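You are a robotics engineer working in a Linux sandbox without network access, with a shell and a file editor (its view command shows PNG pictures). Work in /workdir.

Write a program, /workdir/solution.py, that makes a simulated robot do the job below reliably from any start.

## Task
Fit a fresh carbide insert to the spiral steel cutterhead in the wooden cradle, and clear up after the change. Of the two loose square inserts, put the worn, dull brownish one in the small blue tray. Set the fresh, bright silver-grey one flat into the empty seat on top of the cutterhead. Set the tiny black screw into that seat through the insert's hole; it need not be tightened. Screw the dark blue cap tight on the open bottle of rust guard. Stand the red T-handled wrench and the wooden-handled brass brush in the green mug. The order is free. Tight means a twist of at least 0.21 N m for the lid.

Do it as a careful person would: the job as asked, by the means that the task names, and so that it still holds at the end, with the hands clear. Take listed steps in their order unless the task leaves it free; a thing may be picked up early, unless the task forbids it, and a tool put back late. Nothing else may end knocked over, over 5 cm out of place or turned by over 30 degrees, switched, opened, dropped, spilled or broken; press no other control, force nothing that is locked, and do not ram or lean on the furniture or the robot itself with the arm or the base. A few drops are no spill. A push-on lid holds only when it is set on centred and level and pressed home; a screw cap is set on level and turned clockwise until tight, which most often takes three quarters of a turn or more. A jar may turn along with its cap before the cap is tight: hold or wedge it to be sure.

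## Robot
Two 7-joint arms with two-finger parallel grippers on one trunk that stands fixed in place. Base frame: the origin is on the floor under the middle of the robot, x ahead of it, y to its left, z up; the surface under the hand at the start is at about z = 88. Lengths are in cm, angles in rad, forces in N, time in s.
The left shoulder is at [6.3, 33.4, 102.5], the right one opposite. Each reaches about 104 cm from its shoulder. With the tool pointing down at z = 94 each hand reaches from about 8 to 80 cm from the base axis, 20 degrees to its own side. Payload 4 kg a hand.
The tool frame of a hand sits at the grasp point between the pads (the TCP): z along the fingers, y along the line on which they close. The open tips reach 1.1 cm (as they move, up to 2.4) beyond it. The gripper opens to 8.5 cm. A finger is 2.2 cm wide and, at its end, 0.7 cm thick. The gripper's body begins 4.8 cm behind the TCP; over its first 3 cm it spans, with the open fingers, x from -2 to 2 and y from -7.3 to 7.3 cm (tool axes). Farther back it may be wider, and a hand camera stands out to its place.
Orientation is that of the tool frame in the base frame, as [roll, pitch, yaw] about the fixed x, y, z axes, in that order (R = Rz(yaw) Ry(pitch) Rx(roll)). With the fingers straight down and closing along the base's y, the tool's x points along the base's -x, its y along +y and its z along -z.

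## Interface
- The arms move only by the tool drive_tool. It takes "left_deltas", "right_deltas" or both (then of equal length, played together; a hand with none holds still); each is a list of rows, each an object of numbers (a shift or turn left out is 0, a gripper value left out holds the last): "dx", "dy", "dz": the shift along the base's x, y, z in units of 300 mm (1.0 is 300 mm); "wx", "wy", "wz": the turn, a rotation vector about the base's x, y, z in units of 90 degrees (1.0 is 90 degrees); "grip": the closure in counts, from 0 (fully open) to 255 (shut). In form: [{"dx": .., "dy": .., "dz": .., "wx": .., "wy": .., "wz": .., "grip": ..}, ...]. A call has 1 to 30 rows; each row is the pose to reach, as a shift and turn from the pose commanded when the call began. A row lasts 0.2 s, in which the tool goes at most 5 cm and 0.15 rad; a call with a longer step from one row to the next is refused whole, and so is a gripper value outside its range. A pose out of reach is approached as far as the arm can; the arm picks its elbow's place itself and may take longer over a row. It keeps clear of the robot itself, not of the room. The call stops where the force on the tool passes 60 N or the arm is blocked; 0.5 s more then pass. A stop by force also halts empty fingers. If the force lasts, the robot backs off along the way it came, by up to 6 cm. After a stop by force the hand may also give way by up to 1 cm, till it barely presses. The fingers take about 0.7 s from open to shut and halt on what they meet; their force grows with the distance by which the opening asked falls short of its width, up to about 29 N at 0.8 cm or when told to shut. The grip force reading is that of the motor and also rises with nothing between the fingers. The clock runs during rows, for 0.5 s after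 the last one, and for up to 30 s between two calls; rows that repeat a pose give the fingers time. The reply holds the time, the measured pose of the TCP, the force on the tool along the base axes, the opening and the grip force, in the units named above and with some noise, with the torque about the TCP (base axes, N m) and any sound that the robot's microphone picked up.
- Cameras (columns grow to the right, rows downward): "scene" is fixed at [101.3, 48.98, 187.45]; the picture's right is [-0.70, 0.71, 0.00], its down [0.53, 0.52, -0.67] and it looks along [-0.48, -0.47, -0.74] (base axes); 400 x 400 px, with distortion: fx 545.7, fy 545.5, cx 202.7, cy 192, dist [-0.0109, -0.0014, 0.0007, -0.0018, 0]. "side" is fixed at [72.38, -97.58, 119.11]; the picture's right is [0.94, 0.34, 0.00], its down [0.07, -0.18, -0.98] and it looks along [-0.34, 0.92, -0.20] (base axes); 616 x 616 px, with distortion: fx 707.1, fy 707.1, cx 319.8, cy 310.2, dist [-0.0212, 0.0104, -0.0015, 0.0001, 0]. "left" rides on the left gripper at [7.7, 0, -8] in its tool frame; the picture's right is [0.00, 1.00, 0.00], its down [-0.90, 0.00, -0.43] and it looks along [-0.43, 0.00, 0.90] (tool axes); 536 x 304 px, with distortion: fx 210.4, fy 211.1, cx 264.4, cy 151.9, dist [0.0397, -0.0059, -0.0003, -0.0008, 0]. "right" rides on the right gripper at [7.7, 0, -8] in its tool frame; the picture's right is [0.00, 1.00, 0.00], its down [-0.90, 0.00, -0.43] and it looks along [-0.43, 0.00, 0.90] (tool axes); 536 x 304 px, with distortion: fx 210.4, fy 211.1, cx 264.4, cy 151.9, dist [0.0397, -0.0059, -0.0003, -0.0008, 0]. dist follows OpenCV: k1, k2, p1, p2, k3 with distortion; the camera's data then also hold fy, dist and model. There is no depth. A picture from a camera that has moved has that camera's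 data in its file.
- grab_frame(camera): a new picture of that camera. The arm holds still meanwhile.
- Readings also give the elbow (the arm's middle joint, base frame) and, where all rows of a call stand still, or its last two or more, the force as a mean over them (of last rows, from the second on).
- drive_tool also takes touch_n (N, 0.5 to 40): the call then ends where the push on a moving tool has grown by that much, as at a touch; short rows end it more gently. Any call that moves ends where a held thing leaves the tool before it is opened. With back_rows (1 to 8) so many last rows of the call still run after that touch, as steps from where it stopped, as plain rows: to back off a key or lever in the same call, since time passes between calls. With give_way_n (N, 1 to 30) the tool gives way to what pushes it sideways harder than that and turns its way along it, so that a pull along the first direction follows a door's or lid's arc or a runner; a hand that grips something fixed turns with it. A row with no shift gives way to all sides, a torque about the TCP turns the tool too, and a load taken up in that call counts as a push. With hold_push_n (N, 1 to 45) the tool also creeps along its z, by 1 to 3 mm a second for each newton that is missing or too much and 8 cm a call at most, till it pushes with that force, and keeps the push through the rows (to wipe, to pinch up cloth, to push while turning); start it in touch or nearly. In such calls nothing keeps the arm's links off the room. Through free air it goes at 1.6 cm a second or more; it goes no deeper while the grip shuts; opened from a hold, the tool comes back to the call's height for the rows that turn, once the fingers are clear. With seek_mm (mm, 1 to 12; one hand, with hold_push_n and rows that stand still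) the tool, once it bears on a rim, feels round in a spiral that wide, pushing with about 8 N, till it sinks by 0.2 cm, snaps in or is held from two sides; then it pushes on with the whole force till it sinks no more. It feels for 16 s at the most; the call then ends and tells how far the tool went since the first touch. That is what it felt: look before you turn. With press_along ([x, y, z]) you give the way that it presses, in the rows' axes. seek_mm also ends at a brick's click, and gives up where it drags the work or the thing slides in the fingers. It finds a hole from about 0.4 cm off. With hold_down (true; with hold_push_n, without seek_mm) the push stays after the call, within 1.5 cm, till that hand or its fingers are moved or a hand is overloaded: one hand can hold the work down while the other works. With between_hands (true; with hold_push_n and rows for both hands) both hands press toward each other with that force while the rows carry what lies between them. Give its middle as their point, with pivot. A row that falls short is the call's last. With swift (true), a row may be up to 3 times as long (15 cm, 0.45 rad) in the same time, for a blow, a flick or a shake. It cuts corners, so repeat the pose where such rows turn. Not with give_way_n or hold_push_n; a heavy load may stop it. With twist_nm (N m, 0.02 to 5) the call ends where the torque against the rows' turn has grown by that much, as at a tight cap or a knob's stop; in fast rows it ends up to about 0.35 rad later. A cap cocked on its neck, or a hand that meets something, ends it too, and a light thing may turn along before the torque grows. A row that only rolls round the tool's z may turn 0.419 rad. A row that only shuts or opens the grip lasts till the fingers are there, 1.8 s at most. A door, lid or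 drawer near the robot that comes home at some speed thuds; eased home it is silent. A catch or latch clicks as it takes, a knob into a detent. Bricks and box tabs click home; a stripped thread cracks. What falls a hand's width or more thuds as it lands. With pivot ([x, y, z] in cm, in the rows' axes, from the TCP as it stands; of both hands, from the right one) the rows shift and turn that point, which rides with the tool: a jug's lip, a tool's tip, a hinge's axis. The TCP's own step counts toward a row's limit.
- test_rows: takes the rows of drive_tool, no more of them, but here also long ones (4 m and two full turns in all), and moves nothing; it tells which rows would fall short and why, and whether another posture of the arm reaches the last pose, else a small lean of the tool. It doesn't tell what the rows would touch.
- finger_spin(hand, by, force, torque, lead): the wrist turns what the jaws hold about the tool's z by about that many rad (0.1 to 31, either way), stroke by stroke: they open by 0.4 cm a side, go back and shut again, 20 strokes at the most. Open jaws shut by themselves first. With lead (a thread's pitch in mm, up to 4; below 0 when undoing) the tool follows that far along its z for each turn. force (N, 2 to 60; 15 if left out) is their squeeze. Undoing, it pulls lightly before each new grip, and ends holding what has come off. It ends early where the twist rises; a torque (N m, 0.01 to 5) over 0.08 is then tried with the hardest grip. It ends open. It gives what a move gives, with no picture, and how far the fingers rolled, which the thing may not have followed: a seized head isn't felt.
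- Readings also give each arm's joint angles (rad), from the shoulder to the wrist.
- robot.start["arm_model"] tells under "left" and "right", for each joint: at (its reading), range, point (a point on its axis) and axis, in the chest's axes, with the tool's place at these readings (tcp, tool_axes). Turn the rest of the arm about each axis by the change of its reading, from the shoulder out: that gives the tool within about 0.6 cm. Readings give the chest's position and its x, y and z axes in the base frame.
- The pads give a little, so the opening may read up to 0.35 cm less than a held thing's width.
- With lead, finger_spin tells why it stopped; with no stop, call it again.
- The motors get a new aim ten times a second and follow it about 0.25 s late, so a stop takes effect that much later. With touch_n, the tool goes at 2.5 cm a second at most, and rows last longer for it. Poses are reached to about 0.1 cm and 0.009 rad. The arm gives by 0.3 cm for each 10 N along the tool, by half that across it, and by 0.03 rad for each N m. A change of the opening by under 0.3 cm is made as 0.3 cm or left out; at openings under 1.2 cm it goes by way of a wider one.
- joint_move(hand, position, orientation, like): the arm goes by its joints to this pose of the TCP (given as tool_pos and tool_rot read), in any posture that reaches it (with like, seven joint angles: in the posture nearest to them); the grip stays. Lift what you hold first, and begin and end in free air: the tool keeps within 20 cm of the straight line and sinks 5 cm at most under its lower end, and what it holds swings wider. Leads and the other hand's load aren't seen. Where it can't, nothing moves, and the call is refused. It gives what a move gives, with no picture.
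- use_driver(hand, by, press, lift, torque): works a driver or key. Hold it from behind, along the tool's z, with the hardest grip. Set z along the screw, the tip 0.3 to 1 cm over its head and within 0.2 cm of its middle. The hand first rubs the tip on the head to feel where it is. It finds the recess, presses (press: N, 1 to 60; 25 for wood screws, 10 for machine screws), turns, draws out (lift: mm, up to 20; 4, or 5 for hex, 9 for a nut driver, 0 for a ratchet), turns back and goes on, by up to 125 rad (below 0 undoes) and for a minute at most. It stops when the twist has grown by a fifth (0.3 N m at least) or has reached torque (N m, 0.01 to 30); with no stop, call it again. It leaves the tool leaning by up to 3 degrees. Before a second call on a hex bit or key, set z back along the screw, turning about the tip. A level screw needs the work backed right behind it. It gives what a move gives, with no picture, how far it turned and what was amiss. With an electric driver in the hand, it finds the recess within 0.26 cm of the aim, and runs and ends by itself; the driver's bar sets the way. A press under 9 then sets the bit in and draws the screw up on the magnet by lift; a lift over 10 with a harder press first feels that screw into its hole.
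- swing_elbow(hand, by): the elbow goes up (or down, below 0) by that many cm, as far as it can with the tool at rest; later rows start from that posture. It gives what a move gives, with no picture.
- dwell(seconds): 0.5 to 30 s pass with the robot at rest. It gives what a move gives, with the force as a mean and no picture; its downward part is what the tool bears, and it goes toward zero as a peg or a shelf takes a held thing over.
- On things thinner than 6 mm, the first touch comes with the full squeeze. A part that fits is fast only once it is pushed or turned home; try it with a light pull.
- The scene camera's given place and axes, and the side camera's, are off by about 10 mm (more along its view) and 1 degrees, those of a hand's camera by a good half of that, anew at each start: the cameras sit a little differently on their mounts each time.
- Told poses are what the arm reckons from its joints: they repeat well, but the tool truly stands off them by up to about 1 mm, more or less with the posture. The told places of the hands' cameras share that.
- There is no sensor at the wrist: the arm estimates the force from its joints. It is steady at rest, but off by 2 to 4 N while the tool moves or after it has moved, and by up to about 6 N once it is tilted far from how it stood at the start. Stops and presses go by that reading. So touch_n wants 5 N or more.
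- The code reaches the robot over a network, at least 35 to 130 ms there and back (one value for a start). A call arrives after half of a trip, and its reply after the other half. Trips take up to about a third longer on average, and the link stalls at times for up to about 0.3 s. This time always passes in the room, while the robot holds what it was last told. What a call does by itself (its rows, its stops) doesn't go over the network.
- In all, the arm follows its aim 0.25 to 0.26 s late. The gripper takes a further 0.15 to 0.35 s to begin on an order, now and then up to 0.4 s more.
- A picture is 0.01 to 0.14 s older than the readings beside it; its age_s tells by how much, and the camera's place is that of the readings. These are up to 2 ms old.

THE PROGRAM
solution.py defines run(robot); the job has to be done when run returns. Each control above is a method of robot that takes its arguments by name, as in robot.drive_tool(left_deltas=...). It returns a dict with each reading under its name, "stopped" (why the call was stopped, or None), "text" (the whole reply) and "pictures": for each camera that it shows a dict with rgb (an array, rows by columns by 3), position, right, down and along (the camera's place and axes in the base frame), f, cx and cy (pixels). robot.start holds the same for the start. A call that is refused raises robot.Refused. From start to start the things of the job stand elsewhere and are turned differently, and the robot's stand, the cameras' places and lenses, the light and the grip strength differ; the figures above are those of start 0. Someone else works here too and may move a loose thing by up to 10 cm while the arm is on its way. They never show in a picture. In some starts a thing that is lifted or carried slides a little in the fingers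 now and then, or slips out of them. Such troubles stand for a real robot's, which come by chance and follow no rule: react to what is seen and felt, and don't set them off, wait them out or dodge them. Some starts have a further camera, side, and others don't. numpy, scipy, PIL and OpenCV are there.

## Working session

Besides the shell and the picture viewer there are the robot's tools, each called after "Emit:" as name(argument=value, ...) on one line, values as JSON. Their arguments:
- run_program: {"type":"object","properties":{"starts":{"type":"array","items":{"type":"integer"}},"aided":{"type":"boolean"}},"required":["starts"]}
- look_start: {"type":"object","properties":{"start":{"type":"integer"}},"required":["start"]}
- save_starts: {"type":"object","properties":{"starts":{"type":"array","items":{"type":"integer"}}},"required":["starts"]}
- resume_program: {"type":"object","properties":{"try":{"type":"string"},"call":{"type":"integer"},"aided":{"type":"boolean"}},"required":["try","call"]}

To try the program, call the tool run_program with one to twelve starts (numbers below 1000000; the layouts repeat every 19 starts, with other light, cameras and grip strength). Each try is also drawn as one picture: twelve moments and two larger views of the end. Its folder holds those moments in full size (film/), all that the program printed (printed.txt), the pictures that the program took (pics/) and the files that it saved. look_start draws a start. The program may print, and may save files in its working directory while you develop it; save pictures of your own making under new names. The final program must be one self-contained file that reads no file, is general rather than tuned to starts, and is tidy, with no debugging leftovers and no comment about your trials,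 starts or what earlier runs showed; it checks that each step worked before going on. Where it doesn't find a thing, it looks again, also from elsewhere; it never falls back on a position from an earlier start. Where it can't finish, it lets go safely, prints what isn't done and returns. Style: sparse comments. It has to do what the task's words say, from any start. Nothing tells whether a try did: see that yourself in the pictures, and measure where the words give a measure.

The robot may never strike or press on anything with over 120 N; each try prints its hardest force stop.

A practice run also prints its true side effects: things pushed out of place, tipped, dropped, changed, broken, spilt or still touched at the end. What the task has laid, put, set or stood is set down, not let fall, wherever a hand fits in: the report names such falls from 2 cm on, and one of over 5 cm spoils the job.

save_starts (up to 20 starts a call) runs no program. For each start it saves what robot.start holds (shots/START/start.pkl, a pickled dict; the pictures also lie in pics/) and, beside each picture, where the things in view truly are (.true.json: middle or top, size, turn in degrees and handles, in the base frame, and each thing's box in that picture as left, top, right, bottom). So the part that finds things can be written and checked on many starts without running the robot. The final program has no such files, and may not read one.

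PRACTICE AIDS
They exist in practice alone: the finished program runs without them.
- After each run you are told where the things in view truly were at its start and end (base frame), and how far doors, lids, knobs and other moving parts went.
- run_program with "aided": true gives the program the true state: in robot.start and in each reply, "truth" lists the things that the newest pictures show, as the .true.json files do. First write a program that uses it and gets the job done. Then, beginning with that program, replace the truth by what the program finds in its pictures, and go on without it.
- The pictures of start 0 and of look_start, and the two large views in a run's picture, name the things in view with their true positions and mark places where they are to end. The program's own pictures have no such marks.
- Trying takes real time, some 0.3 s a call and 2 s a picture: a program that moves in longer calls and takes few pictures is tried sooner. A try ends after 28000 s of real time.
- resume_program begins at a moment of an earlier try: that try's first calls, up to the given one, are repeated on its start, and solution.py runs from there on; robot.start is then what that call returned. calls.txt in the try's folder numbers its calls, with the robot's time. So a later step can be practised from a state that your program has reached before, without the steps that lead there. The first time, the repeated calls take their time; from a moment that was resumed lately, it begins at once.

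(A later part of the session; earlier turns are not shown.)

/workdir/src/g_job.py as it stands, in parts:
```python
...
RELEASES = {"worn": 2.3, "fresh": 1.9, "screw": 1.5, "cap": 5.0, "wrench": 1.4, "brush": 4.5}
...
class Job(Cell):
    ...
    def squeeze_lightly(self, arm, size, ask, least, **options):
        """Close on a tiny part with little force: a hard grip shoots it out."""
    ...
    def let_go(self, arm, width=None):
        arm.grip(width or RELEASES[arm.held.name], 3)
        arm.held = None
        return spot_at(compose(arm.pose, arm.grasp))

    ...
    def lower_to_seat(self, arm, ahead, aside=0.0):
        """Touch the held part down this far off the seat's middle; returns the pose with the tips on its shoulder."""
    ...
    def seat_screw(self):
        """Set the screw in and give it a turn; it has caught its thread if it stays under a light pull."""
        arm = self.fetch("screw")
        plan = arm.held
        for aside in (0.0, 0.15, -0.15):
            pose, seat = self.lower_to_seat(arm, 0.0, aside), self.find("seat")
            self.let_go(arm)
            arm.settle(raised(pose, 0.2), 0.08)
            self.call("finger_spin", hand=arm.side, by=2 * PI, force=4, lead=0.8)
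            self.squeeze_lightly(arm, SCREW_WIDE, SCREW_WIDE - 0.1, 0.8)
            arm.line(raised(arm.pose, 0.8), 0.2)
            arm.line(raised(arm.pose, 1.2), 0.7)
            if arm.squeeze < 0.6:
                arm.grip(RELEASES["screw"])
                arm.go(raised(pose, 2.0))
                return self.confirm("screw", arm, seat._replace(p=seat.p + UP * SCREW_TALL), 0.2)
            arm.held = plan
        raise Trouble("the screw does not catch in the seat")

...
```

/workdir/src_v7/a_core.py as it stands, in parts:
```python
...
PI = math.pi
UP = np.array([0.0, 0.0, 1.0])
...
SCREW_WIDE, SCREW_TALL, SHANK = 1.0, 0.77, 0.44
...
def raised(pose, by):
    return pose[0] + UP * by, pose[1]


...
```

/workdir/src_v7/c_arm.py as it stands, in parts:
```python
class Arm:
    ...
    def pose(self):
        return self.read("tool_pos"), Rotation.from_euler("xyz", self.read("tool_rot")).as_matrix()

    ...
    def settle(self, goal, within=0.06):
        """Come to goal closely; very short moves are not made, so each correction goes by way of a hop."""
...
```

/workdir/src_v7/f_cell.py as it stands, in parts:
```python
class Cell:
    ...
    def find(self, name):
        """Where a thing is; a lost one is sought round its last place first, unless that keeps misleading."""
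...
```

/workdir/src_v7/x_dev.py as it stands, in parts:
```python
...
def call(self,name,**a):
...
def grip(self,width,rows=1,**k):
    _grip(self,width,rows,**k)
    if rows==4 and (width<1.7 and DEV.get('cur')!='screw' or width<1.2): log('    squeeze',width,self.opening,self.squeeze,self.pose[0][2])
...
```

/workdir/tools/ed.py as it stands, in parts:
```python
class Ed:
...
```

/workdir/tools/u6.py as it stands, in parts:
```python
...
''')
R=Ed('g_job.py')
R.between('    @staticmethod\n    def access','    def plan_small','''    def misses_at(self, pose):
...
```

```bash
cd /workdir && rm -rf src_v8 && cp -r src src_v8 && cd tools && PYTHONPATH=. python3 - <<'EOF'
from ed import Ed
R=Ed('g_job.py')
R('''            pose, seat = self.lower_to_seat(arm, 0.0, aside), self.find("seat")
            self.let_go(arm)
            arm.settle(raised(pose, 0.2), 0.08)
            self.call("finger_spin", hand=arm.side, by=2 * PI, force=4, lead=0.8)
            self.squeeze_lightly(arm, SCREW_WIDE, SCREW_WIDE - 0.1, 0.8)
''','''            pose, seat = self.lower_to_seat(arm, 0.0, aside), self.find("seat")
            touch = pose[0] + UP * np.clip(arm.pose[0][2] - pose[0][2], 0.0, 0.2)
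            self.let_go(arm)
            for clear in (0.22, 0.13):
                arm.settle((touch + UP * clear, arm.pose[1]), 0.04)
                self.call("finger_spin", hand=arm.side, by=2 * PI, force=4, lead=0.8)
                self.squeeze_lightly(arm, SCREW_WIDE, SCREW_WIDE - 0.1, 0.8)
                if arm.squeeze >= 0.6:
                    break
                arm.grip(RELEASES["screw"])
''')
EOF
cd /workdir; tools/build.sh src/x_dev.py; cat tools/lg.sh; cat tools/verify.py; sed -n 1,156p src/x_dev.py
```

```text
2007 solution.py
#!/bin/bash
# lg.sh RUN : short logs
for d in /workdir/runs/$1*; do echo "## $(basename $d)"; grep -E "${2:-TROUBLE|moved|REFUSED|route merit|Error|finger_spin|relay|NONE|BIG|reach|^end|passed|blocked|load (wrench|brush)}" $d/log.txt | sed "s/'centre': //; s/'foot_top_z'/z/; s/'//g; s/stopped: the twist at the wrist rose to the torque asked for/tight/" | cut -c1-${3:-150}; done
import sys,glob,os,re,cv2,numpy as np
runs=[d for p in sys.argv[1:] for d in sorted(glob.glob(f'/workdir/runs/{p}*'),key=lambda d:(d.split('_')[0],int(d.split('start')[1])))]
tiles=[]
for d in runs:
    calls=[l.split()[-1] for l in open(d+'/calls.txt') if re.match(r'\d+ ',l)]
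    pics=sorted((p for p in glob.glob(d+'/pics/*.png') if not os.path.basename(p).startswith('000')),key=lambda p:int(os.path.basename(p).split('_')[0]))
    spins=[i for i,c in enumerate(calls) if c=='finger_spin']
    after=lambda i:cv2.imread(pics[calls[:i].count('grab_frame')])
    first=[i for i in spins if 'grab_frame' not in calls[spins[0]:i]][-1]
    cap=cv2.resize(after(first)[20:220,164:364],(160,160),interpolation=cv2.INTER_AREA)
    screw=cv2.resize(after(spins[-1])[105:205,214:314],(160,160),interpolation=cv2.INTER_CUBIC)
    end=cv2.resize(cv2.imread(sorted(glob.glob(d+'/film/*.png'))[-1])[40:360,40:360],(320,320))
    t=np.hstack([np.vstack([cap,screw]),end]); cv2.putText(t,os.path.basename(d),(165,14),0,0.5,(0,255,255),1); tiles.append(t)
while len(tiles)%4: tiles.append(tiles[0]*0)
cv2.imwrite('/workdir/view/a.png',np.vstack([np.hstack(tiles[i:i+4]) for i in range(0,len(tiles),4)]))
# ---- dev overlay: logging and picture collection
import pickle,time,traceback
LOG=open('log.txt','w')
def log(*a):
    print(*[np.round(x,2) if isinstance(x,(float,np.ndarray)) else x for x in a],file=LOG,flush=True)
DEV=dict(n=0,truth={},views=[],tag='start',cell=None)
TN={'worn':'worn carbide insert','fresh':'carbide insert','screw':'insert screw','tray':'insert tray','seat':'top insert seat_top','cap':'lid','bottle':'rust guard bottle','mug':'mug','wrench':'star wrench','brush':'brass brush'}
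def note_truth(r):
    new={}
    for t in r.get('truth') or []:
        k=t['name']+('_top' if 'top' in t else '')
        if t['name'] in ('bench dog','bench chisel'): k+='%d,%d'%(round(t['centre'][0]/3),round(t['centre'][1]/3))
        new[k]=t
        o=DEV['truth'].get(k)
        if o and 'centre' in t and norm(np.subtract(o['centre'],t['centre']))>0.25 and (DEV['cell'] is None or TN.get(DEV.get('cur'))!=k):
            log('   !! moved',k,o['centre'],'->',t['centre'],'yaw',o['yaw'],t['yaw'],'tilt',t['tilt'])
    DEV['truth'].update(new); return new
_call=Cell.call
def call(self,name,**a):
    DEV['cell']=self
    try: r=_call(self,name,**a)
    except Trouble as e:
        log('   REFUSED',name,e); raise
    DEV['n']+=1
    DEV['new']=note_truth(r)
    if name=='finger_spin' and not DEV.get('keys'): DEV['keys']=1; log('   keys',[k for k in r if not k.startswith(('left','right'))])
    if 'time_s' in r:
        odd=[l[:200] for l in r['text'].split('\n') if l.strip() and (not l.startswith(('left','right','chest','time_s')) or 'reach' in l)]
        odd=[o.replace("; the commanded pose now lies on the row's line, as far along as the tool got",'').replace('the force on the tool changed by as much as was asked','touch') for o in odd]
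        if odd and name!='grab_frame': log('   #',DEV['n'],name,r['time_s'],odd)
    return r
Cell.call=call
_look=Arm.look
def look(self):
    v=_look(self)
    import inspect
    fr=[f.function for f in inspect.stack()[1:7] if f.function not in('g','<listcomp>','glance')]
    d={k:x for k,x in v.__dict__.items() if k not in('paints','free')}
    d['rgb']=cv2.imencode('.png',v.rgb)[1].tobytes()
    d.update(side=self.side,tag=fr[0]+' '+str(DEV.get('what')),calls=fr,truth=dict(DEV['truth']),seen=list(DEV['new']),n=DEV['n'],held=self.held.name if self.held else None,cur=DEV.get('cur'),grasp=self.grasp,spots={k:tuple(x) for k,x in self.cell.spots.items()},index=len(DEV['views']))
    DEV['views'].append(d)
    return v
Arm.look=look
def st(a,tag):
    log(' ',tag,a.side,'#%d'%DEV['n'],'t',a.cell.state['time_s'],a.pose[0],'F',a.read('ft_force'),'open',a.opening,a.squeeze)
def tell(name):
    t=DEV['truth'].get(TN[name],{}); return {k:t[k] for k in ('centre','yaw','tilt','foot_top_z') if k in t}
def wrap_log(cls,fn,after=None):
    f=getattr(cls,fn)
    def g(self,*a,**k):
        t=time.process_time()
        try: r=f(self,*a,**k)
        except Trouble as e:
            log('  TROUBLE in',fn,e); raise
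        if after: after(self,r,a,time.process_time()-t)
        return r
    setattr(cls,fn,g)
def step_log(fn,nm=None):
    f=getattr(Job,fn)
    def g(self,*a):
        DEV['cur']=nm or a[0]; log('== step',DEV['cur'],'#%d'%DEV['n'],'t',self.state['time_s'])
        r=f(self,*a); log('   result',DEV['cur'],tell(DEV['cur'])); return r
    setattr(Job,fn,g)
step_log('close_bottle','cap');step_log('discard_worn','worn');step_log('seat_insert','fresh');step_log('seat_screw','screw');step_log('stand')
def split_attitude(R):
    axis = np.cross(-UP, R[:, 2])
    swing = unit(axis) * math.atan2(norm(axis), -R[2, 2])
    return swing, bearing((turn(-swing) @ R)[:, 0])
def desc(pose):
    s,y=split_attitude(pose[1]); return f'{np.round(pose[0],1)} yaw {math.degrees(y):.0f} lean {math.degrees(norm(s)):.0f}'
wrap_log(Job,'approach',lambda s,r,a,t:log('  plan',r.name,r.arm.side,float(r.score),r.direct,desc(r.pose),'cpu',t))
wrap_log(Job,'take',lambda s,r,a,t:st(r,'took'))
wrap_log(Job,'relay_spot',lambda s,r,a,t:log('  relay',r.p,math.degrees(r.yaw),'cpu',t))
wrap_log(Job,'steady_bottle',lambda s,r,a,t:(log('  hold',desc(r)),st(a[0],'holding')))
wrap_log(Job,'squeeze_lightly',lambda s,r,a,t:st(a[0],'squeezed'))
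wrap_log(Arm,'feel',lambda s,r,a,t:st(s,f'feel {r}'))
wrap_log(Arm,'raise_elbow',lambda s,r,a,t:DEV['sagged'] and log('  raised elbow',s.side,DEV['sagged'],'->',float(s.chain.sag(s.pose,s.read('elbow'))),s.read('joint angles')))
_re=Arm.raise_elbow
def raise_elbow(self):
    g=float(self.chain.sag(self.pose,self.read('elbow'))); DEV['sagged']=g if g>3 else 0; _re(self)
Arm.raise_elbow=raise_elbow
wrap_log(Arm,'reset',lambda s,r,a,t:log('  reset',s.side,s.read('joint angles')))
_grip=Arm.grip
def grip(self,width,rows=1,**k):
    _grip(self,width,rows,**k)
    if rows==4 and (width<1.7 and DEV.get('cur')!='screw' or width<1.2): log('    squeeze',width,self.opening,self.squeeze,self.pose[0][2])
Arm.grip=grip
_route=Arm.route
def route(self,q,start,goal,*a):
    r=_route(self,q,start,goal,*a)
    if r[0]<0: log('  route merit',self.side,float(r[0]),desc(start),'->',desc(goal))
    return r
Arm.route=route
def true_spot(name,T=None):
    T=T or DEV['truth']
    t=T.get(TN[name])
    if name=='mug' and t is None:
        t=T['mug_top']; return Spot(at_height(t['top'],BENCH+MUG_TALL),math.radians(t['yaw']))
    if t is None: return None
    c=np.array(t.get('centre',t.get('top')),float); y=math.radians(t['yaw'])
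    if name in('worn','fresh'): return Spot(at_height(c,BENCH+INSERT_THICK) if c[2]<88.2 else c+UP*0.12,y)
    if name=='seat': return Spot(at_height(c+[0.04,0,0],BENCH+SEAT_HIGH),y+PI/2)
    if name=='mug':
        return Spot(at_height(c-heading(y)*1.87,BENCH+MUG_TALL),y)
    if name=='wrench': return Spot(at_height(c+heading(y+PI/2)*6,BENCH+0.97),y-PI/2)
    if name=='brush': return Spot(at_height(c+heading(y)*10-heading(y+PI/2)*0.75,BENCH+0.9),y+PI,0,0,PI)
    return Spot(at_height(c,t['foot_top_z'][1]),y)
def err(name,spot):
    try: t=true_spot(name)
    except Exception: t=None
    if spot is None: return 'NONE'+(' true %s'%tell(name) if t else '')
    if name in RODS and t:
        tr=DEV['truth'][TN[name]]; d=moved(np.array([6,0,-0.05] if name=='wrench' else [10,0.75,0]),frame_of(spot))-tr['centre']
        return f"score {spot.score:.2f} at {np.round(spot.p,1)} ypr {np.degrees(spot[1:2]+spot[3:]).round()} err {np.round(d,2)} {math.degrees(wrap(spot.yaw-t.yaw,PI)):.0f} tilt {tr['tilt']} z {tr['foot_top_z']}"+(' BIG' if norm(d)>0.5 else '')
    e=f'score {spot.score:.2f} at {np.round(spot.p[:2],1)} yaw {math.degrees(spot.yaw):.0f}'
    if t: e+=f' err {np.round((spot.p-t.p)[:2],2)} {math.degrees(wrap(spot.yaw-t.yaw,SYMMETRY[name])):.0f}'+(' BIG' if apart(spot.p,t.p)>0.45 else '')
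    return e
def tagged(fn,pick):
    f=getattr(Cell,fn)
    def g(self,*a,**k):
        DEV['what']=pick(a); return f(self,*a,**k)
    setattr(Cell,fn,g)
wrap_log(Cell,'inspect_screw',lambda s,r,a,t:log('  inspect',r.p,'score',r.score,'pitch',r.pitch,'yaw',math.degrees(r.yaw),tell('screw'),'cpu',t))
for fn in ('sight','find','confirm','confirm_standing'): tagged(fn,lambda a:a[0])
tagged('measure_load',lambda a:a[0].held.name)
wrap_log(Cell,'sight',lambda s,r,a,t:log('  sight',a[0],'v%d'%(len(DEV['views'])-1),err(a[0],r)))
wrap_log(Cell,'locate',lambda s,r,a,t:log('  locate',a[0],len(a[1]),err(a[0],r),'cpu',t))
wrap_log(Cell,'confirm'); wrap_log(Cell,'confirm_standing'); wrap_log(Cell,'find')
_snap=snap
def snap(*a):
    r=_snap(*a); DEV['snap']=r; return r
def load_log(s,r,a,t):
    arm=a[0]; n=arm.held.name; tr=DEV['truth'].get(TN[n]); e=''
    if tr and TN[n] in DEV['new']:
        c=arm.pose[1].T@(np.array(tr['centre'])-arm.pose[0]); m=arm.grasp[0]+arm.grasp[1]@({'wrench':[6,0,0],'brush':[10,0.75,0]}.get(n,[0,0,-TOPS[n]/2]))
        e=f"err {np.round(m-c,2)} tilt {tr['tilt']}"
    log('  load',n,'v%d'%(len(DEV['views'])-1),'share',float(r),arm.grasp[0],'pitch',math.degrees(math.asin(arm.grasp[1][2,0])),e,'open',arm.opening,arm.squeeze)
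wrap_log(Cell,'measure_load',load_log)
_confirm=Cell.confirm
def confirm(self,name,arm,spot,within):
    try: return _confirm(self,name,arm,spot,within)
    finally: log('  confirm',name,'v%d'%(len(DEV['views'])-1),'share',DEV['snap'][1],'off',(DEV['snap'][0][0]-spot.p)[:2],*(['seat off',(DEV['snap'][0][0]-self.spots['seat'].p)[:2],tell(name)] if name in('fresh','screw') else []))
Cell.confirm=confirm
_standing=standing
def standing(*a):
    r=_standing(*a); log('  standing',a[0],float(r[1]),'foot',r[0][0]-a[2].p,'lean',math.degrees(math.acos(r[0][1][2,0]))); return r
wrap_log(Arm,'calibrate',lambda s,r,a,t:log('  calibrated',s.side,DEV['snap'][1],'wood',s.wood))
_run=run
def run(robot):
    note_truth(robot.start)
    try: _run(robot)
    except Exception:
        log(traceback.format_exc()); print(traceback.format_exc()[-600:])
    finally:
        log('end #',DEV['n'],'t',DEV['cell'].state['time_s'],'cpu',time.process_time(),'views',len(DEV['views']))
        pickle.dump((DEV['views'],DEV['truth']),open('views.pkl','wb'))
```

Emit:
run_program(starts=[152,153,154,155,156,157,158,159,160,161,162,163], aided=true)

```text
start 152: the program ran to its end; ended at 467 s after 216 calls; force stops 0; side effects: none; picture: runs/065_start152/film.png
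truly, at the start (base frame, cm): worn carbide insert middle [44.7, -28.6, 88.1], turned 27.0 degrees; insert tray middle [50.5, -13.4, 88.8], turned -170.0 degrees; carbide insert middle [44.2, -38.1, 88.1], turned 96.0 degrees; top insert seat top [52.9, 7.0, 95.2], turned -108.0 degrees; insert screw middle [46.1, -19.1, 88.4], turned 156.0 degrees; rust guard bottle middle [35.7, -49.0, 96.1], turned 50.0 degrees; star wrench middle [65.6, -16.4, 88.9], turned -129.0 degrees; mug top [33.8, 3.9, 88.7], turned 60.0 degrees; brass brush middle [61.1, 6.9, 88.9], turned -87.0 degrees; helical cutterhead middle [52.9, 8.0, 92.3], turned -90.0 degrees; mug middle [34.7, 5.5, 92.7], turned 60.0 degrees; cutterhead cradle middle [52.9, 7.0, 90.3], turned -90.0 degrees; lid middle [30.0, -25.0, 88.8], turned -90.0 degrees; bench dog middle [68.4, 11.9, 89.1], turned -10.0 degrees; bench dog middle [69.2, -4.1, 89.1], turned 5.0 degrees; polishing block middle [53.4, -26.0, 89.6], turned -5.0 degrees
truly, at the end (base frame, cm): worn carbide insert middle [50.5, -13.3, 88.5], turned -80.0 degrees; insert tray middle [50.5, -13.4, 88.8], turned -170.0 degrees; carbide insert middle [53.0, 6.9, 95.4], turned -18.0 degrees; top insert seat top [52.9, 7.0, 95.2], turned -108.0 degrees; insert screw middle [52.9, 7.0, 95.5], turned -18.0 degrees; rust guard bottle middle [35.7, -49.0, 96.1], turned 50.0 degrees; star wrench middle [33.1, 3.6, 94.3], turned -152.0 degrees; mug top [33.8, 3.9, 88.7], turned 61.0 degrees; brass brush middle [35.3, 4.3, 98.7], turned -33.0 degrees; lid middle [35.7, -49.0, 103.8], turned -135.0 degrees; beech blank middle [32.4, -63.0, 90.0], turned -85.0 degrees; wax tin lid middle [45.4, -65.0, 91.6], turned -90.0 degrees; wax tin middle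 [45.4, -65.0, 89.9], turned -90.0 degrees; pine board middle [41.5, 74.0, 89.4], turned -90.0 degrees; sanding block middle [53.4, -55.0, 89.5], turned -5.0 degrees; low-angle block plane middle [58.4, 63.5, 90.6], turned -86.0 degrees
all done

start 153: the program ran to its end; ended at 482 s after 215 calls; force stops 0; side effects: none; picture: runs/065_start153/film.png
truly, at the start (base frame, cm): worn carbide insert middle [28.7, -27.8, 88.1], turned 154.0 degrees; insert tray middle [34.5, -3.0, 88.8], turned 115.0 degrees; carbide insert middle [29.6, -10.8, 88.1], turned 68.0 degrees; top insert seat top [52.9, 12.0, 95.2], turned -108.0 degrees; insert screw middle [28.8, 25.2, 88.4], turned -129.0 degrees; rust guard bottle middle [44.6, -24.7, 96.1], turned -12.0 degrees; star wrench middle [80.0, -13.2, 88.9], turned -78.0 degrees; mug top [38.2, 44.1, 88.7], turned 47.0 degrees; brass brush middle [61.1, 11.9, 88.9], turned -87.0 degrees; polishing block middle [53.4, -21.0, 89.6], turned -5.0 degrees; lid middle [30.0, -20.0, 88.8], turned -90.0 degrees; helical cutterhead middle [52.9, 13.0, 92.3], turned -90.0 degrees; cutterhead cradle middle [52.9, 12.0, 90.3], turned -90.0 degrees; walnut panel middle [55.9, -34.0, 88.9], turned -90.0 degrees; mug middle [39.4, 45.4, 92.7], turned 47.0 degrees; waterstone middle [52.4, 41.0, 89.8], turned -90.0 degrees
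truly, at the end (base frame, cm): worn carbide insert middle [34.5, -2.9, 88.5], turned 25.0 degrees; insert tray middle [34.5, -3.0, 88.8], turned 115.0 degrees; carbide insert middle [53.0, 11.9, 95.4], turned 162.0 degrees; top insert seat top [53.0, 12.0, 95.2], turned -108.0 degrees; insert screw middle [53.0, 12.0, 95.5], turned -176.0 degrees; rust guard bottle middle [44.6, -24.9, 96.1], turned -13.0 degrees; star wrench middle [38.9, 43.6, 94.3], turned -10.0 degrees; mug top [38.2, 44.1, 88.7], turned 47.0 degrees; brass brush middle [35.9, 44.7, 98.6], turned 37.0 degrees; beech blank middle [32.4, -58.0, 90.0], turned -85.0 degrees; mug middle [39.4, 45.4, 92.7], turned 47.0 degrees; wax tin lid middle [45.4, -60.0, 91.6], turned -90.0 degrees; wax tin middle [45.4, -60.0, 89.9], turned -90.0 degrees; lid middle [44.6, -24.9, 103.9], turned 90.0 degrees; sanding block middle [53.4, -50.0, 89.5], turned -5.0 degrees; pine board middle [41.5, 79.0, 89.4], turned -90.0 degrees
all done

start 154: the program ran to its end; ended at 509 s after 244 calls; force stops 0; side effects: none; picture: runs/065_start154/film.png
truly, at the start (base frame, cm): worn carbide insert middle [31.0, 19.6, 88.1], turned 140.0 degrees; insert tray middle [52.1, -3.2, 88.8], turned 179.0 degrees; carbide insert middle [39.9, -11.5, 88.1], turned 64.0 degrees; top insert seat top [52.9, 22.0, 95.2], turned -108.0 degrees; insert screw middle [50.4, 2.4, 88.4], turned 20.0 degrees; rust guard bottle middle [26.3, -17.6, 96.1], turned -30.0 degrees; star wrench middle [78.1, -0.1, 88.9], turned 164.0 degrees; mug top [32.8, 12.2, 88.7], turned -179.0 degrees; brass brush middle [61.1, 21.9, 88.9], turned -87.0 degrees; helical cutterhead middle [52.9, 23.0, 92.3], turned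 -90.0 degrees; mug middle [31.0, 12.2, 92.7], turned -179.0 degrees; cutterhead cradle middle [52.9, 22.0, 90.3], turned -90.0 degrees; lid middle [30.0, -10.0, 88.8], turned -90.0 degrees; polishing block middle [53.4, -11.0, 89.6], turned -5.0 degrees; bench dog middle [68.4, 26.9, 89.1], turned -10.0 degrees; waterstone middle [52.4, 51.0, 89.8], turned -90.0 degrees
truly, at the end (base frame, cm): worn carbide insert middle [52.0, -3.2, 88.5], turned 133.0 degrees; insert tray middle [52.1, -3.2, 88.8], turned 179.0 degrees; carbide insert middle [52.9, 22.0, 95.4], turned 72.0 degrees; top insert seat top [52.9, 22.0, 95.2], turned -108.0 degrees; insert screw middle [52.9, 22.0, 95.5], turned 14.0 degrees; rust guard bottle middle [26.3, -17.6, 96.1], turned -30.0 degrees; star wrench middle [32.3, 12.9, 94.3], turned 149.0 degrees; mug top [32.8, 12.2, 88.7], turned -179.0 degrees; brass brush middle [34.4, 10.5, 98.6], turned 120.0 degrees; beech blank middle [32.4, -48.0, 90.0], turned -85.0 degrees; wax tin lid middle [45.4, -50.0, 91.6], turned -90.0 degrees; wax tin middle [45.4, -50.0, 89.9], turned -90.0 degrees; wooden mallet middle [44.4, -66.0, 91.0], turned 2.0 degrees; waterstone middle [52.4, 51.0, 89.8], turned -90.0 degrees; beeswax puck middle [56.4, -52.0, 89.1], turned -90.0 degrees; lid middle [26.3, -17.6, 103.9], turned 66.0 degrees
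all done

start 155: the program ran to its end; ended at 489 s after 220 calls; force stops 0; side effects: none; picture: runs/065_start155/film.png
truly, at the start (base frame, cm): worn carbide insert middle [37.2, -33.9, 88.1], turned -165.0 degrees; insert tray middle [48.5, -15.0, 88.8], turned -1.0 degrees; carbide insert middle [46.1, -25.9, 88.1], turned 54.0 degrees; top insert seat top [52.9, 7.0, 95.2], turned -108.0 degrees; insert screw middle [44.0, 15.2, 88.4], turned 19.0 degrees; rust guard bottle middle [37.3, -47.3, 96.1], turned -96.0 degrees; star wrench middle [76.0, -16.7, 88.9], turned -111.0 degrees; mug top [34.3, 27.4, 88.7], turned -98.0 degrees; brass brush middle [61.1, 6.9, 88.9], turned -87.0 degrees; helical cutterhead middle [52.9, 8.0, 92.3], turned -90.0 degrees; cutterhead cradle middle [52.9, 7.0, 90.3], turned -90.0 degrees; lid middle [30.0, -25.0, 88.8], turned -90.0 degrees; mug middle [34.1, 25.6, 92.7], turned -98.0 degrees; bench dog middle [68.4, 11.9, 89.1], turned -10.0 degrees; bench dog middle [69.2, -4.1, 89.1], turned 5.0 degrees; polishing block middle [53.4, -26.0, 89.6], turned -5.0 degrees
truly, at the end (base frame, cm): worn carbide insert middle [48.5, -14.9, 88.5], turned 180.0 degrees; insert tray middle [48.5, -15.0, 88.8], turned -1.0 degrees; carbide insert middle [52.9, 7.0, 95.4], turned 162.0 degrees; top insert seat top [52.9, 7.0, 95.2], turned -108.0 degrees; insert screw middle [52.9, 7.0, 95.5], turned -88.0 degrees; rust guard bottle middle [37.3, -47.4, 96.1], turned -95.0 degrees; star wrench middle [33.7, 27.3, 94.3], turned 180.0 degrees; mug top [34.3, 27.4, 88.7], turned -98.0 degrees; brass brush middle [35.0, 27.3, 98.7], turned 16.0 degrees; lid middle [37.3, -47.4, 103.9], turned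 -134.0 degrees; beech blank middle [32.4, -63.0, 90.0], turned -85.0 degrees; wax tin lid middle [45.4, -65.0, 91.6], turned -90.0 degrees; wax tin middle [45.4, -65.0, 89.9], turned -90.0 degrees; sanding block middle [53.4, -55.0, 89.5], turned -5.0 degrees; mug middle [34.1, 25.6, 92.7], turned -98.0 degrees; beeswax puck middle [56.4, -67.0, 89.1], turned -90.0 degrees
all done

start 156: the program ran to its end; ended at 599 s after 250 calls; force stops 0; side effects: none; picture: runs/065_start156/film.png
truly, at the start (base frame, cm): worn carbide insert middle [33.7, 5.4, 88.1], turned 66.0 degrees; insert tray middle [24.9, 3.7, 88.8], turned -116.0 degrees; carbide insert middle [40.5, -26.4, 88.1], turned -25.0 degrees; top insert seat top [47.9, 17.0, 95.2], turned -108.0 degrees; insert screw middle [32.3, 20.2, 88.4], turned 158.0 degrees; rust guard bottle middle [22.4, -30.3, 96.1], turned 144.0 degrees; star wrench middle [70.5, -6.0, 88.9], turned -12.0 degrees; mug top [30.0, 48.2, 88.7], turned 65.0 degrees; brass brush middle [56.1, 16.9, 88.9], turned -87.0 degrees; helical cutterhead middle [47.9, 18.0, 92.3], turned -90.0 degrees; cutterhead cradle middle [47.9, 17.0, 90.3], turned -90.0 degrees; lid middle [25.0, -15.0, 88.8], turned -90.0 degrees; polishing block middle [48.4, -16.0, 89.6], turned -5.0 degrees; bench dog middle [63.4, 22.0, 89.1], turned -10.0 degrees; walnut panel middle [50.9, -29.0, 88.9], turned -90.0 degrees; bench dog middle [64.2, 5.9, 89.1], turned 5.0 degrees
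truly, at the end (base frame, cm): worn carbide insert middle [24.9, 3.6, 88.5], turned 154.0 degrees; insert tray middle [24.9, 3.7, 88.8], turned -116.0 degrees; carbide insert middle [48.0, 17.0, 95.4], turned -18.0 degrees; top insert seat top [48.0, 17.0, 95.2], turned -108.0 degrees; rust guard bottle middle [22.4, -30.3, 96.1], turned 144.0 degrees; star wrench middle [30.6, 48.6, 94.3], turned 18.0 degrees; mug top [30.0, 48.2, 88.7], turned 65.0 degrees; brass brush middle [29.5, 47.8, 98.7], turned -166.0 degrees; mug middle [30.8, 49.8, 92.7], turned 65.0 degrees; wax tin lid middle [40.4, -55.0, 91.6], turned -90.0 degrees; beech blank middle [27.4, -53.0, 90.0], turned -85.0 degrees; lid middle [22.4, -30.3, 103.8], turned 0.0 degrees; wax tin middle [40.4, -55.0, 89.9], turned -90.0 degrees; wooden mallet middle [39.4, -71.0, 91.0], turned 2.0 degrees; waterstone middle [47.4, 46.0, 89.8], turned -90.0 degrees; beeswax puck middle [51.4, -57.0, 89.1], turned -90.0 degrees
all done

start 157: the program ran to its end; ended at 553 s after 242 calls; force stops 0; side effects: none; picture: runs/065_start157/film.png
truly, at the start (base frame, cm): worn carbide insert middle [41.7, -23.2, 88.1], turned 82.0 degrees; insert tray middle [43.5, -13.9, 88.8], turned -86.0 degrees; carbide insert middle [58.0, -17.4, 88.1], turned 152.0 degrees; top insert seat top [52.9, 2.0, 95.2], turned -108.0 degrees; insert screw middle [34.3, -30.5, 88.4], turned 27.0 degrees; rust guard bottle middle [33.7, -40.1, 96.1], turned 55.0 degrees; star wrench middle [72.7, -23.3, 88.9], turned 159.0 degrees; mug top [28.2, 32.4, 88.7], turned -11.0 degrees; brass brush middle [61.1, 1.9, 88.9], turned -87.0 degrees; helical cutterhead middle [52.9, 3.0, 92.3], turned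 -90.0 degrees; cutterhead cradle middle [52.9, 2.0, 90.3], turned -90.0 degrees; lid middle [30.0, -30.0, 88.8], turned -90.0 degrees; bench dog middle [68.4, 6.9, 89.1], turned -10.0 degrees; bench dog middle [69.2, -9.1, 89.1], turned 5.0 degrees; polishing block middle [53.4, -31.0, 89.6], turned -5.0 degrees; waterstone middle [52.4, 31.0, 89.8], turned -90.0 degrees
truly, at the end (base frame, cm): worn carbide insert middle [43.5, -13.9, 88.5], turned -86.0 degrees; insert tray middle [43.5, -13.9, 88.8], turned -86.0 degrees; carbide insert middle [52.9, 1.9, 95.4], turned -113.0 degrees; top insert seat top [52.9, 1.9, 95.2], turned -108.0 degrees; insert screw middle [52.9, 1.9, 95.5], turned 137.0 degrees; rust guard bottle middle [33.7, -40.2, 96.1], turned 58.0 degrees; star wrench middle [27.3, 31.9, 94.3], turned -167.0 degrees; mug top [28.2, 32.4, 88.7], turned -11.0 degrees; brass brush middle [29.7, 32.4, 98.7], turned 37.0 degrees; lid middle [33.7, -40.2, 103.8], turned 3.0 degrees; beech blank middle [32.4, -68.0, 90.0], turned -85.0 degrees; wax tin lid middle [45.4, -70.0, 91.6], turned -90.0 degrees; pine board middle [41.5, 69.0, 89.4], turned -90.0 degrees; wax tin middle [45.4, -70.0, 89.9], turned -90.0 degrees; mug middle [30.0, 32.1, 92.7], turned -11.0 degrees; walnut peg middle [33.5, 84.0, 92.2], slid to 0.0 (shut 0.0, open 2.0)
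truly, parts that move: walnut peg slides from 0 (shut) to 20 (open) mm: 0 at the start, 0 to 0 on the way, 0 at the end
all done

start 158: the program ran to its end; ended at 522 s after 241 calls; force stops 0; side effects: none; picture: runs/065_start158/film.png
truly, at the start (base frame, cm): worn carbide insert middle [39.3, -25.0, 88.1], turned -77.0 degrees; insert tray middle [37.5, -1.6, 88.8], turned -176.0 degrees; carbide insert middle [38.4, -9.9, 88.1], turned 54.0 degrees; top insert seat top [52.9, 12.0, 95.2], turned -108.0 degrees; insert screw middle [44.9, 1.2, 88.4], turned -106.0 degrees; rust guard bottle middle [43.2, -18.6, 96.1], turned 169.0 degrees; star wrench middle [68.8, -8.9, 88.9], turned -93.0 degrees; mug top [31.4, 28.2, 88.7], turned -21.0 degrees; brass brush middle [61.1, 11.9, 88.9], turned -87.0 degrees; mug middle [33.1, 27.5, 92.7], turned -21.0 degrees; lid middle [30.0, -20.0, 88.8], turned -90.0 degrees; helical cutterhead middle [52.9, 13.0, 92.3], turned -90.0 degrees; polishing block middle [53.4, -21.0, 89.6], turned -5.0 degrees; cutterhead cradle middle [52.9, 12.0, 90.3], turned -90.0 degrees; walnut panel middle [55.9, -34.0, 88.9], turned -90.0 degrees; sanding block middle [53.4, -50.0, 89.5], turned -5.0 degrees
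truly, at the end (base frame, cm): worn carbide insert middle [37.5, -1.6, 88.5], turned 5.0 degrees; insert tray middle [37.5, -1.6, 88.8], turned -175.0 degrees; carbide insert middle [53.0, 12.0, 95.4], turned 72.0 degrees; top insert seat top [52.9, 12.0, 95.2], turned -108.0 degrees; insert screw middle [52.9, 12.0, 95.5], turned -38.0 degrees; rust guard bottle middle [43.2, -18.6, 96.1], turned 169.0 degrees; star wrench middle [30.7, 28.0, 94.3], turned -165.0 degrees; mug top [31.4, 28.2, 88.7], turned -21.0 degrees; brass brush middle [31.9, 28.6, 98.7], turned 14.0 degrees; beech blank middle [32.4, -58.0, 90.0], turned -85.0 degrees; wax tin lid middle [45.4, -60.0, 91.6], turned -90.0 degrees; wax tin middle [45.4, -60.0, 89.9], turned -90.0 degrees; sanding block middle [53.4, -50.0, 89.5], turned -5.0 degrees; mug middle [33.1, 27.5, 92.7], turned -21.0 degrees; wooden mallet middle [44.4, -76.0, 91.0], turned 2.0 degrees; beeswax puck middle [56.4, -62.0, 89.1], turned -90.0 degrees
all done

start 159: the program ran to its end; ended at 557 s after 248 calls; force stops 0; side effects: none; picture: runs/065_start159/film.png
truly, at the start (base frame, cm): worn carbide insert middle [41.1, -16.0, 88.1], turned 37.0 degrees; insert tray middle [67.3, -18.7, 88.8], turned -171.0 degrees; carbide insert middle [31.8, -25.5, 88.1], turned 105.0 degrees; top insert seat top [52.9, 12.0, 95.2], turned -108.0 degrees; insert screw middle [27.4, 20.0, 88.4], turned -58.0 degrees; rust guard bottle middle [49.2, -7.0, 96.1], turned -75.0 degrees; star wrench middle [63.9, -9.0, 88.9], turned -90.0 degrees; mug top [26.9, 10.0, 88.7], turned -43.0 degrees; brass brush middle [61.1, 11.9, 88.9], turned -87.0 degrees; mug middle [28.2, 8.8, 92.7], turned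 -43.0 degrees; helical cutterhead middle [52.9, 13.0, 92.3], turned -90.0 degrees; lid middle [30.0, -20.0, 88.8], turned -90.0 degrees; cutterhead cradle middle [52.9, 12.0, 90.3], turned -90.0 degrees; polishing block middle [53.4, -21.0, 89.6], turned -5.0 degrees; walnut panel middle [55.9, -34.0, 88.9], turned -90.0 degrees; waterstone middle [52.4, 41.0, 89.8], turned -90.0 degrees
truly, at the end (base frame, cm): worn carbide insert middle [67.4, -18.6, 88.5], turned -36.0 degrees; insert tray middle [67.3, -18.8, 88.8], turned -171.0 degrees; carbide insert middle [53.0, 12.0, 95.4], turned 162.0 degrees; top insert seat top [53.0, 12.0, 95.2], turned -108.0 degrees; insert screw middle [53.0, 12.0, 95.5], turned -138.0 degrees; rust guard bottle middle [49.1, -7.0, 96.1], turned -75.0 degrees; star wrench middle [27.4, 9.5, 94.3], turned -46.0 degrees; mug top [26.9, 10.0, 88.7], turned -43.0 degrees; brass brush middle [25.2, 11.6, 98.6], turned -15.0 degrees; beech blank middle [32.4, -58.0, 90.0], turned -85.0 degrees; wax tin lid middle [45.4, -60.0, 91.6], turned -90.0 degrees; wax tin middle [45.4, -60.0, 89.9], turned -90.0 degrees; pine board middle [41.5, 79.0, 89.4], turned -90.0 degrees; sanding block middle [53.4, -50.0, 89.5], turned -5.0 degrees; wooden mallet middle [44.4, -76.0, 91.0], turned 2.0 degrees; waterstone middle [52.4, 41.0, 89.8], turned -90.0 degrees
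all done

start 160: the program ran to its end; ended at 496 s after 214 calls; force stops 0; side effects: none; picture: runs/065_start160/film.png
truly, at the start (base frame, cm): worn carbide insert middle [26.6, -34.0, 88.1], turned 68.0 degrees; insert tray middle [67.3, -27.3, 88.8], turned -40.0 degrees; carbide insert middle [40.8, -31.0, 88.1], turned 167.0 degrees; top insert seat top [47.9, 7.0, 95.2], turned -108.0 degrees; insert screw middle [37.0, -9.1, 88.4], turned 66.0 degrees; rust guard bottle middle [28.9, -11.7, 96.1], turned -124.0 degrees; star wrench middle [77.7, -3.2, 88.9], turned -69.0 degrees; mug top [25.3, 2.0, 88.7], turned 80.0 degrees; brass brush middle [56.1, 6.9, 88.9], turned -87.0 degrees; helical cutterhead middle [47.9, 8.0, 92.3], turned -90.0 degrees; polishing block middle [48.4, -26.0, 89.6], turned -5.0 degrees; mug middle [25.6, 3.8, 92.7], turned 80.0 degrees; lid middle [25.0, -25.0, 88.8], turned -90.0 degrees; cutterhead cradle middle [47.9, 7.0, 90.3], turned -90.0 degrees; walnut panel middle [50.9, -39.0, 88.9], turned -90.0 degrees; bench dog middle [63.4, 12.0, 89.1], turned -10.0 degrees
truly, at the end (base frame, cm): worn carbide insert middle [67.3, -27.3, 88.5], turned 5.0 degrees; insert tray middle [67.3, -27.3, 88.8], turned -40.0 degrees; carbide insert middle [47.9, 7.0, 95.4], turned 162.0 degrees; top insert seat top [47.9, 7.0, 95.2], turned -108.0 degrees; insert screw middle [47.9, 7.0, 95.5], turned -91.0 degrees; rust guard bottle middle [29.0, -11.6, 96.1], turned -125.0 degrees; star wrench middle [25.1, 1.2, 94.4], turned -122.0 degrees; mug top [25.3, 2.0, 88.7], turned 80.0 degrees; brass brush middle [24.7, 4.3, 98.6], turned -33.0 degrees; beech blank middle [27.4, -63.0, 90.0],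 turned -85.0 degrees; wax tin lid middle [40.4, -65.0, 91.6], turned -90.0 degrees; wax tin middle [40.4, -65.0, 89.9], turned -90.0 degrees; pine board middle [36.4, 74.0, 89.4], turned -90.0 degrees; sanding block middle [48.4, -55.0, 89.5], turned -5.0 degrees; low-angle block plane middle [53.4, 63.6, 90.6], turned -86.0 degrees; beeswax puck middle [51.4, -67.0, 89.1], turned -90.0 degrees
all done

start 161: the program ran to its end; ended at 622 s after 292 calls; force stops 0; side effects: none; picture: runs/065_start161/film.png
truly, at the start (base frame, cm): worn carbide insert middle [25.4, -27.8, 88.1], turned 76.0 degrees; insert tray middle [43.6, -7.6, 88.8], turned 96.0 degrees; carbide insert middle [51.4, -9.6, 88.1], turned -1.0 degrees; top insert seat top [52.9, 7.0, 95.2], turned -108.0 degrees; insert screw middle [36.2, -16.3, 88.4], turned -99.0 degrees; rust guard bottle middle [26.1, -34.7, 96.1], turned 32.0 degrees; star wrench middle [70.7, -24.1, 88.9], turned 44.0 degrees; mug top [39.3, 27.3, 88.7], turned 123.0 degrees; brass brush middle [61.1, 6.9, 88.9], turned -87.0 degrees; helical cutterhead middle [52.9, 8.0, 92.3], turned -90.0 degrees; cutterhead cradle middle [52.9, 7.0, 90.3], turned -90.0 degrees; lid middle [30.0, -25.0, 88.8], turned -90.0 degrees; polishing block middle [53.4, -26.0, 89.6], turned -5.0 degrees; mug middle [38.3, 28.8, 92.7], turned 123.0 degrees; walnut panel middle [55.9, -39.0, 88.9], turned -90.0 degrees; bench dog middle [68.4, 11.9, 89.1], turned -10.0 degrees
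truly, at the end (base frame, cm): worn carbide insert middle [43.5, -7.6, 88.5], turned 96.0 degrees; insert tray middle [43.6, -7.6, 88.8], turned 96.0 degrees; carbide insert middle [53.0, 7.0, 95.4], turned -18.0 degrees; top insert seat top [52.9, 7.0, 95.2], turned -108.0 degrees; insert screw middle [52.9, 7.0, 95.5], turned -21.0 degrees; rust guard bottle middle [26.1, -34.8, 96.1], turned 32.0 degrees; star wrench middle [39.4, 27.9, 94.3], turned 91.0 degrees; mug top [39.3, 27.3, 88.7], turned 123.0 degrees; brass brush middle [38.2, 25.8, 98.7], turned 159.0 degrees; lid middle [26.1, -34.8, 103.8], turned -157.0 degrees; beech blank middle [32.4, -63.0, 90.0], turned -85.0 degrees; wax tin lid middle [45.4, -65.0, 91.6], turned -90.0 degrees; wax tin middle [45.4, -65.0, 89.9], turned -90.0 degrees; pine board middle [41.5, 74.0, 89.4], turned -90.0 degrees; sanding block middle [53.4, -55.0, 89.5], turned -5.0 degrees; low-angle block plane middle [58.4, 63.5, 90.6], turned -86.0 degrees
the wrench slipped out
the brush slipped out
all done

start 162: the program ran to its end; ended at 513 s after 221 calls; force stops 0; side effects: none; picture: runs/065_start162/film.png
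truly, at the start (base frame, cm): worn carbide insert middle [21.6, 8.5, 88.1], turned 53.0 degrees; insert tray middle [36.6, -14.5, 88.8], turned -20.0 degrees; carbide insert middle [25.7, 6.1, 88.1], turned 17.0 degrees; top insert seat top [47.9, 12.0, 95.2], turned -108.0 degrees; insert screw middle [27.6, 14.7, 88.4], turned 175.0 degrees; rust guard bottle middle [25.1, -8.3, 96.1], turned -158.0 degrees; star wrench middle [60.0, -13.4, 88.9], turned 13.0 degrees; mug top [25.4, 41.4, 88.7], turned -8.0 degrees; brass brush middle [56.1, 11.9, 88.9], turned -87.0 degrees; helical cutterhead middle [47.9, 13.0, 92.3], turned -90.0 degrees; cutterhead cradle middle [47.9, 12.0, 90.3], turned -90.0 degrees; lid middle [25.0, -20.0, 88.8], turned -90.0 degrees; polishing block middle [48.4, -21.0, 89.6], turned -5.0 degrees; waterstone middle [47.4, 41.0, 89.8], turned -90.0 degrees; mug middle [27.2, 41.1, 92.7], turned -8.0 degrees; bench dog middle [63.4, 16.9, 89.1], turned -10.0 degrees
truly, at the end (base frame, cm): worn carbide insert middle [36.5, -14.4, 88.5], turned -19.0 degrees; insert tray middle [36.6, -14.5, 88.8], turned -20.0 degrees; carbide insert middle [47.9, 12.0, 95.4], turned -108.0 degrees; top insert seat top [47.9, 12.0, 95.2], turned -108.0 degrees; insert screw middle [47.9, 12.0, 95.5], turned -123.0 degrees; rust guard bottle middle [25.0, -8.4, 96.1], turned -157.0 degrees; star wrench middle [25.0, 41.8, 94.3], turned 151.0 degrees; mug top [25.4, 41.4, 88.7], turned -8.0 degrees; brass brush middle [26.3, 39.9, 98.7], turned 55.0 degrees; wax tin lid middle [40.4, -60.0, 91.6], turned -90.0 degrees; beech blank middle [27.4, -58.0, 90.0], turned -85.0 degrees; mug middle [27.2, 41.1, 92.7], turned -8.0 degrees; wax tin middle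 [40.4, -60.0, 89.9], turned -90.0 degrees; sanding block middle [48.4, -50.0, 89.5], turned -5.0 degrees; wooden mallet middle [39.4, -76.0, 91.0], turned 2.0 degrees; waterstone middle [47.4, 41.0, 89.8], turned -90.0 degrees
all done

start 163: the program ran to its end; ended at 501 s after 217 calls; force stops 0; side effects: none; picture: runs/065_start163/film.png
truly, at the start (base frame, cm): worn carbide insert middle [39.8, -5.7, 88.1], turned -79.0 degrees; insert tray middle [59.5, -6.9, 88.8], turned 148.0 degrees; carbide insert middle [41.0, -9.5, 88.1], turned 176.0 degrees; top insert seat top [47.9, 17.0, 95.2], turned -108.0 degrees; insert screw middle [48.4, -4.0, 88.4], turned 1.0 degrees; rust guard bottle middle [27.4, -37.8, 96.1], turned -112.0 degrees; star wrench middle [76.7, -12.3, 88.9], turned -73.0 degrees; mug top [32.2, 33.7, 88.7], turned -110.0 degrees; brass brush middle [56.1, 16.9, 88.9], turned -87.0 degrees; helical cutterhead middle [47.9, 18.0, 92.3], turned -90.0 degrees; cutterhead cradle middle [47.9, 17.0, 90.3], turned -90.0 degrees; mug middle [31.6, 32.0, 92.7], turned -110.0 degrees; lid middle [25.0, -15.0, 88.8], turned -90.0 degrees; bench dog middle [63.4, 21.9, 89.1], turned -10.0 degrees; polishing block middle [48.4, -16.0, 89.6], turned -5.0 degrees; bench dog middle [64.2, 5.9, 89.1], turned 5.0 degrees
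truly, at the end (base frame, cm): worn carbide insert middle [59.4, -6.9, 88.5], turned -122.0 degrees; insert tray middle [59.5, -6.9, 88.8], turned 148.0 degrees; carbide insert middle [48.0, 16.9, 95.4], turned -108.0 degrees; top insert seat top [48.0, 17.0, 95.2], turned -108.0 degrees; rust guard bottle middle [27.4, -37.9, 96.1], turned -109.0 degrees; star wrench middle [31.6, 33.4, 94.4], turned -167.0 degrees; mug top [32.2, 33.7, 88.7], turned -110.0 degrees; brass brush middle [33.4, 34.2, 98.7], turned 33.0 degrees; lid middle [27.4, -37.9, 103.8], turned 3.0 degrees; wax tin lid middle [40.4, -55.0, 91.6], turned -90.0 degrees; beech blank middle [27.4, -53.0, 90.0], turned -85.0 degrees; wax tin middle [40.4, -55.0, 89.9], turned -90.0 degrees; wooden mallet middle [39.4, -71.0, 91.0], turned 2.0 degrees; waterstone middle [47.4, 46.0, 89.8], turned -90.0 degrees; mug middle [31.6, 32.0, 92.7], turned -110.0 degrees; beeswax puck middle [51.4, -57.0, 89.1], turned -90.0 degrees
all done
```

```bash
cd /workdir; for s in 157 156 163 153; do echo "## $s"; awk '/== step screw/,/== step wrench/' runs/065_start$s/log.txt | grep -vE "sight|locate|load|plan|inspect" | tail -22 | cut -c1-170; done; for d in runs/065*; do echo -n "$(basename $d) spins:"; awk '/== step screw/,/== step wrench/' $d/log.txt | grep -c finger_spin; done
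```

```text
## 157
== step screw #126 t 285.3
    squeeze 0.9 1.0 0.1 90.66
    squeeze 0.88 0.95 3.0 90.67
  squeezed right #142 t 313.0 [ 34.3  -30.48  90.67] F [ 0.6  0.2 -0.1] open 0.95 3.0
  took right #144 t 315.0 [ 34.36 -30.5   93.4 ] F [0.6 0.5 0.4] open 0.95 3.0
   # 157 drive_tool 333.1 ['stopped in row 10 (right hand): touch']
  feel True right #157 t 333.1 [52.95  2.07 97.86] F [1.6 0.4 0.8] open 0.95 3.9
   # 164 finger_spin 402.9 ['fingers rolled: 6.056', 'strokes: 5']
    squeeze 0.9 0.95 1.5 98.01
  squeezed right #166 t 405.9 [52.94  1.97 98.01] F [ 0.3  0.1 -1.1] open 0.95 1.5
  confirm screw v41 share 0.78 off [ 0.02 -0.1 ] seat off [ 0.02 -0.1 ] {'centre': [52.9, 1.9, 95.5], 'yaw': 137.0, 'tilt': 0, 'foot_top_z': [95.2, 95.9]}
   result screw {'centre': [52.9, 1.9, 95.5], 'yaw': 137.0, 'tilt': 0, 'foot_top_z': [95.2, 95.9]}
== step wrench #171 t 412.5
## 156
== step screw #123 t 288.5
    squeeze 0.9 0.92 4.3 90.65
  squeezed left #138 t 323.1 [32.28 20.18 90.65] F [-1.   1.5 -0.1] open 0.92 4.3
  took left #140 t 325.1 [32.29 20.23 93.42] F [-1.1  2.5 -1.3] open 0.92 4.7
   # 150 drive_tool 339.7 ['stopped in row 10 (left hand): touch']
  feel True left #150 t 339.7 [47.91 17.02 97.86] F [-1.8  1.2 -0.2] open 0.92 4.5
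   # 155 finger_spin 377.2 ['fingers rolled: 2.391', 'strokes: 3', 'stopped: the grip shut on nothing']
    squeeze 0.9 1.0 0.0 98.29
    squeeze 0.88 0.8 0.0 98.31
    squeeze 0.86 0.8 0.0 98.31
    squeeze 0.84 0.8 0.1 98.31
    squeeze 0.82 0.8 0.0 98.31
    squeeze 0.8 0.83 0.0 98.31
    squeeze 0.78 0.83 0.0 98.31
  squeezed left #169 t 401.9 [47.8  17.01 98.31] F [-1.5  3.1  0. ] open 0.83 0.0
   # 176 finger_spin 432.6 ['fingers rolled: 6.283', 'strokes: 3']
    squeeze 0.9 0.95 2.8 97.92
  squeezed left #178 t 435.9 [47.91 16.99 97.92] F [-1.8  0.7 -0.8] open 0.95 2.8
  confirm screw v41 share 0.75 off [ 0.04 -0.02] seat off [ 0.04 -0.02] {'centre': [48.0, 17.0, 95.5], 'yaw': 66.0, 'tilt': 0, 'foot_top_z': [95.1, 95.9]}
   result screw {'centre': [48.0, 17.0, 95.5], 'yaw': 66.0, 'tilt': 0, 'foot_top_z': [95.1, 95.9]}
== step wrench #184 t 447.7
## 163
== step screw #124 t 289.6
    squeeze 0.9 0.99 0.0 90.71
    squeeze 0.88 0.96 2.9 90.71
  squeezed left #142 t 329.2 [48.39 -3.96 90.71] F [-0.9  0.   0.7] open 0.96 2.9
  took left #144 t 331.3 [48.43 -3.97 93.4 ] F [-2.   0.8 -0.3] open 0.96 2.8
   # 155 drive_tool 346.5 ['stopped in row 8 (left hand): touch']
  feel True left #155 t 346.5 [47.92 16.9  97.9 ] F [-1.1  0.3  1.2] open 0.91 3.5
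   # 162 finger_spin 377.4 ['fingers rolled: 6.283', 'strokes: 3']
    squeeze 0.9 0.96 2.5 98.05
  squeezed left #164 t 380.5 [47.96 17.01 98.05] F [-0.4  0.2  0.3] open 0.96 2.5
  confirm screw v41 share 0.7 off [-0.03 -0.07] seat off [-0.03 -0.07] {'centre': [48.0, 17.0, 95.5], 'yaw': -20.0, 'tilt': 0, 'foot_top_z': [95.2, 95.9]}
   result screw {'centre': [48.0, 17.0, 95.5], 'yaw': -20.0, 'tilt': 0, 'foot_top_z': [95.2, 95.9]}
== step wrench #169 t 390.7
## 153
== step screw #124 t 269.4
    squeeze 0.9 0.96 1.1 90.66
  squeezed right #140 t 301.3 [28.78 25.23 90.66] F [0.3 0.  1.2] open 0.96 1.1
  took right #143 t 303.3 [28.83 25.31 93.39] F [-1.3 -0.7  0.6] open 0.96 0.2
   # 152 drive_tool 316.3 ['stopped in row 10 (right hand): touch']
  feel True right #152 t 316.3 [52.97 11.97 97.9 ] F [-0.4  2.1  2.3] open 0.92 1.4
   # 155 finger_spin 341.2 ['fingers rolled: 6.283', 'strokes: 3']
    squeeze 0.9 0.96 0.3 97.98
    squeeze 0.88 0.96 0.8 97.97
  squeezed right #159 t 347.4 [52.96 12.01 97.97] F [-0.3  0.7  1.5] open 0.96 0.8
  confirm screw v42 share 0.83 off [ 0.04 -0.02] seat off [ 0.04 -0.02] {'centre': [53.0, 12.0, 95.5], 'yaw': -176.0, 'tilt': 0, 'foot_top_z': [95.2, 95.9]}
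   result screw {'centre': [53.0, 12.0, 95.5], 'yaw': -176.0, 'tilt': 0, 'foot_top_z': [95.2, 95.9]}
== step wrench #164 t 357.6
065_start152 spins:1
065_start153 spins:1
065_start154 spins:1
065_start155 spins:1
065_start156 spins:2
065_start157 spins:1
065_start158 spins:1
065_start159 spins:2
065_start160 spins:1
065_start161 spins:1
065_start162 spins:1
065_start163 spins:1
```

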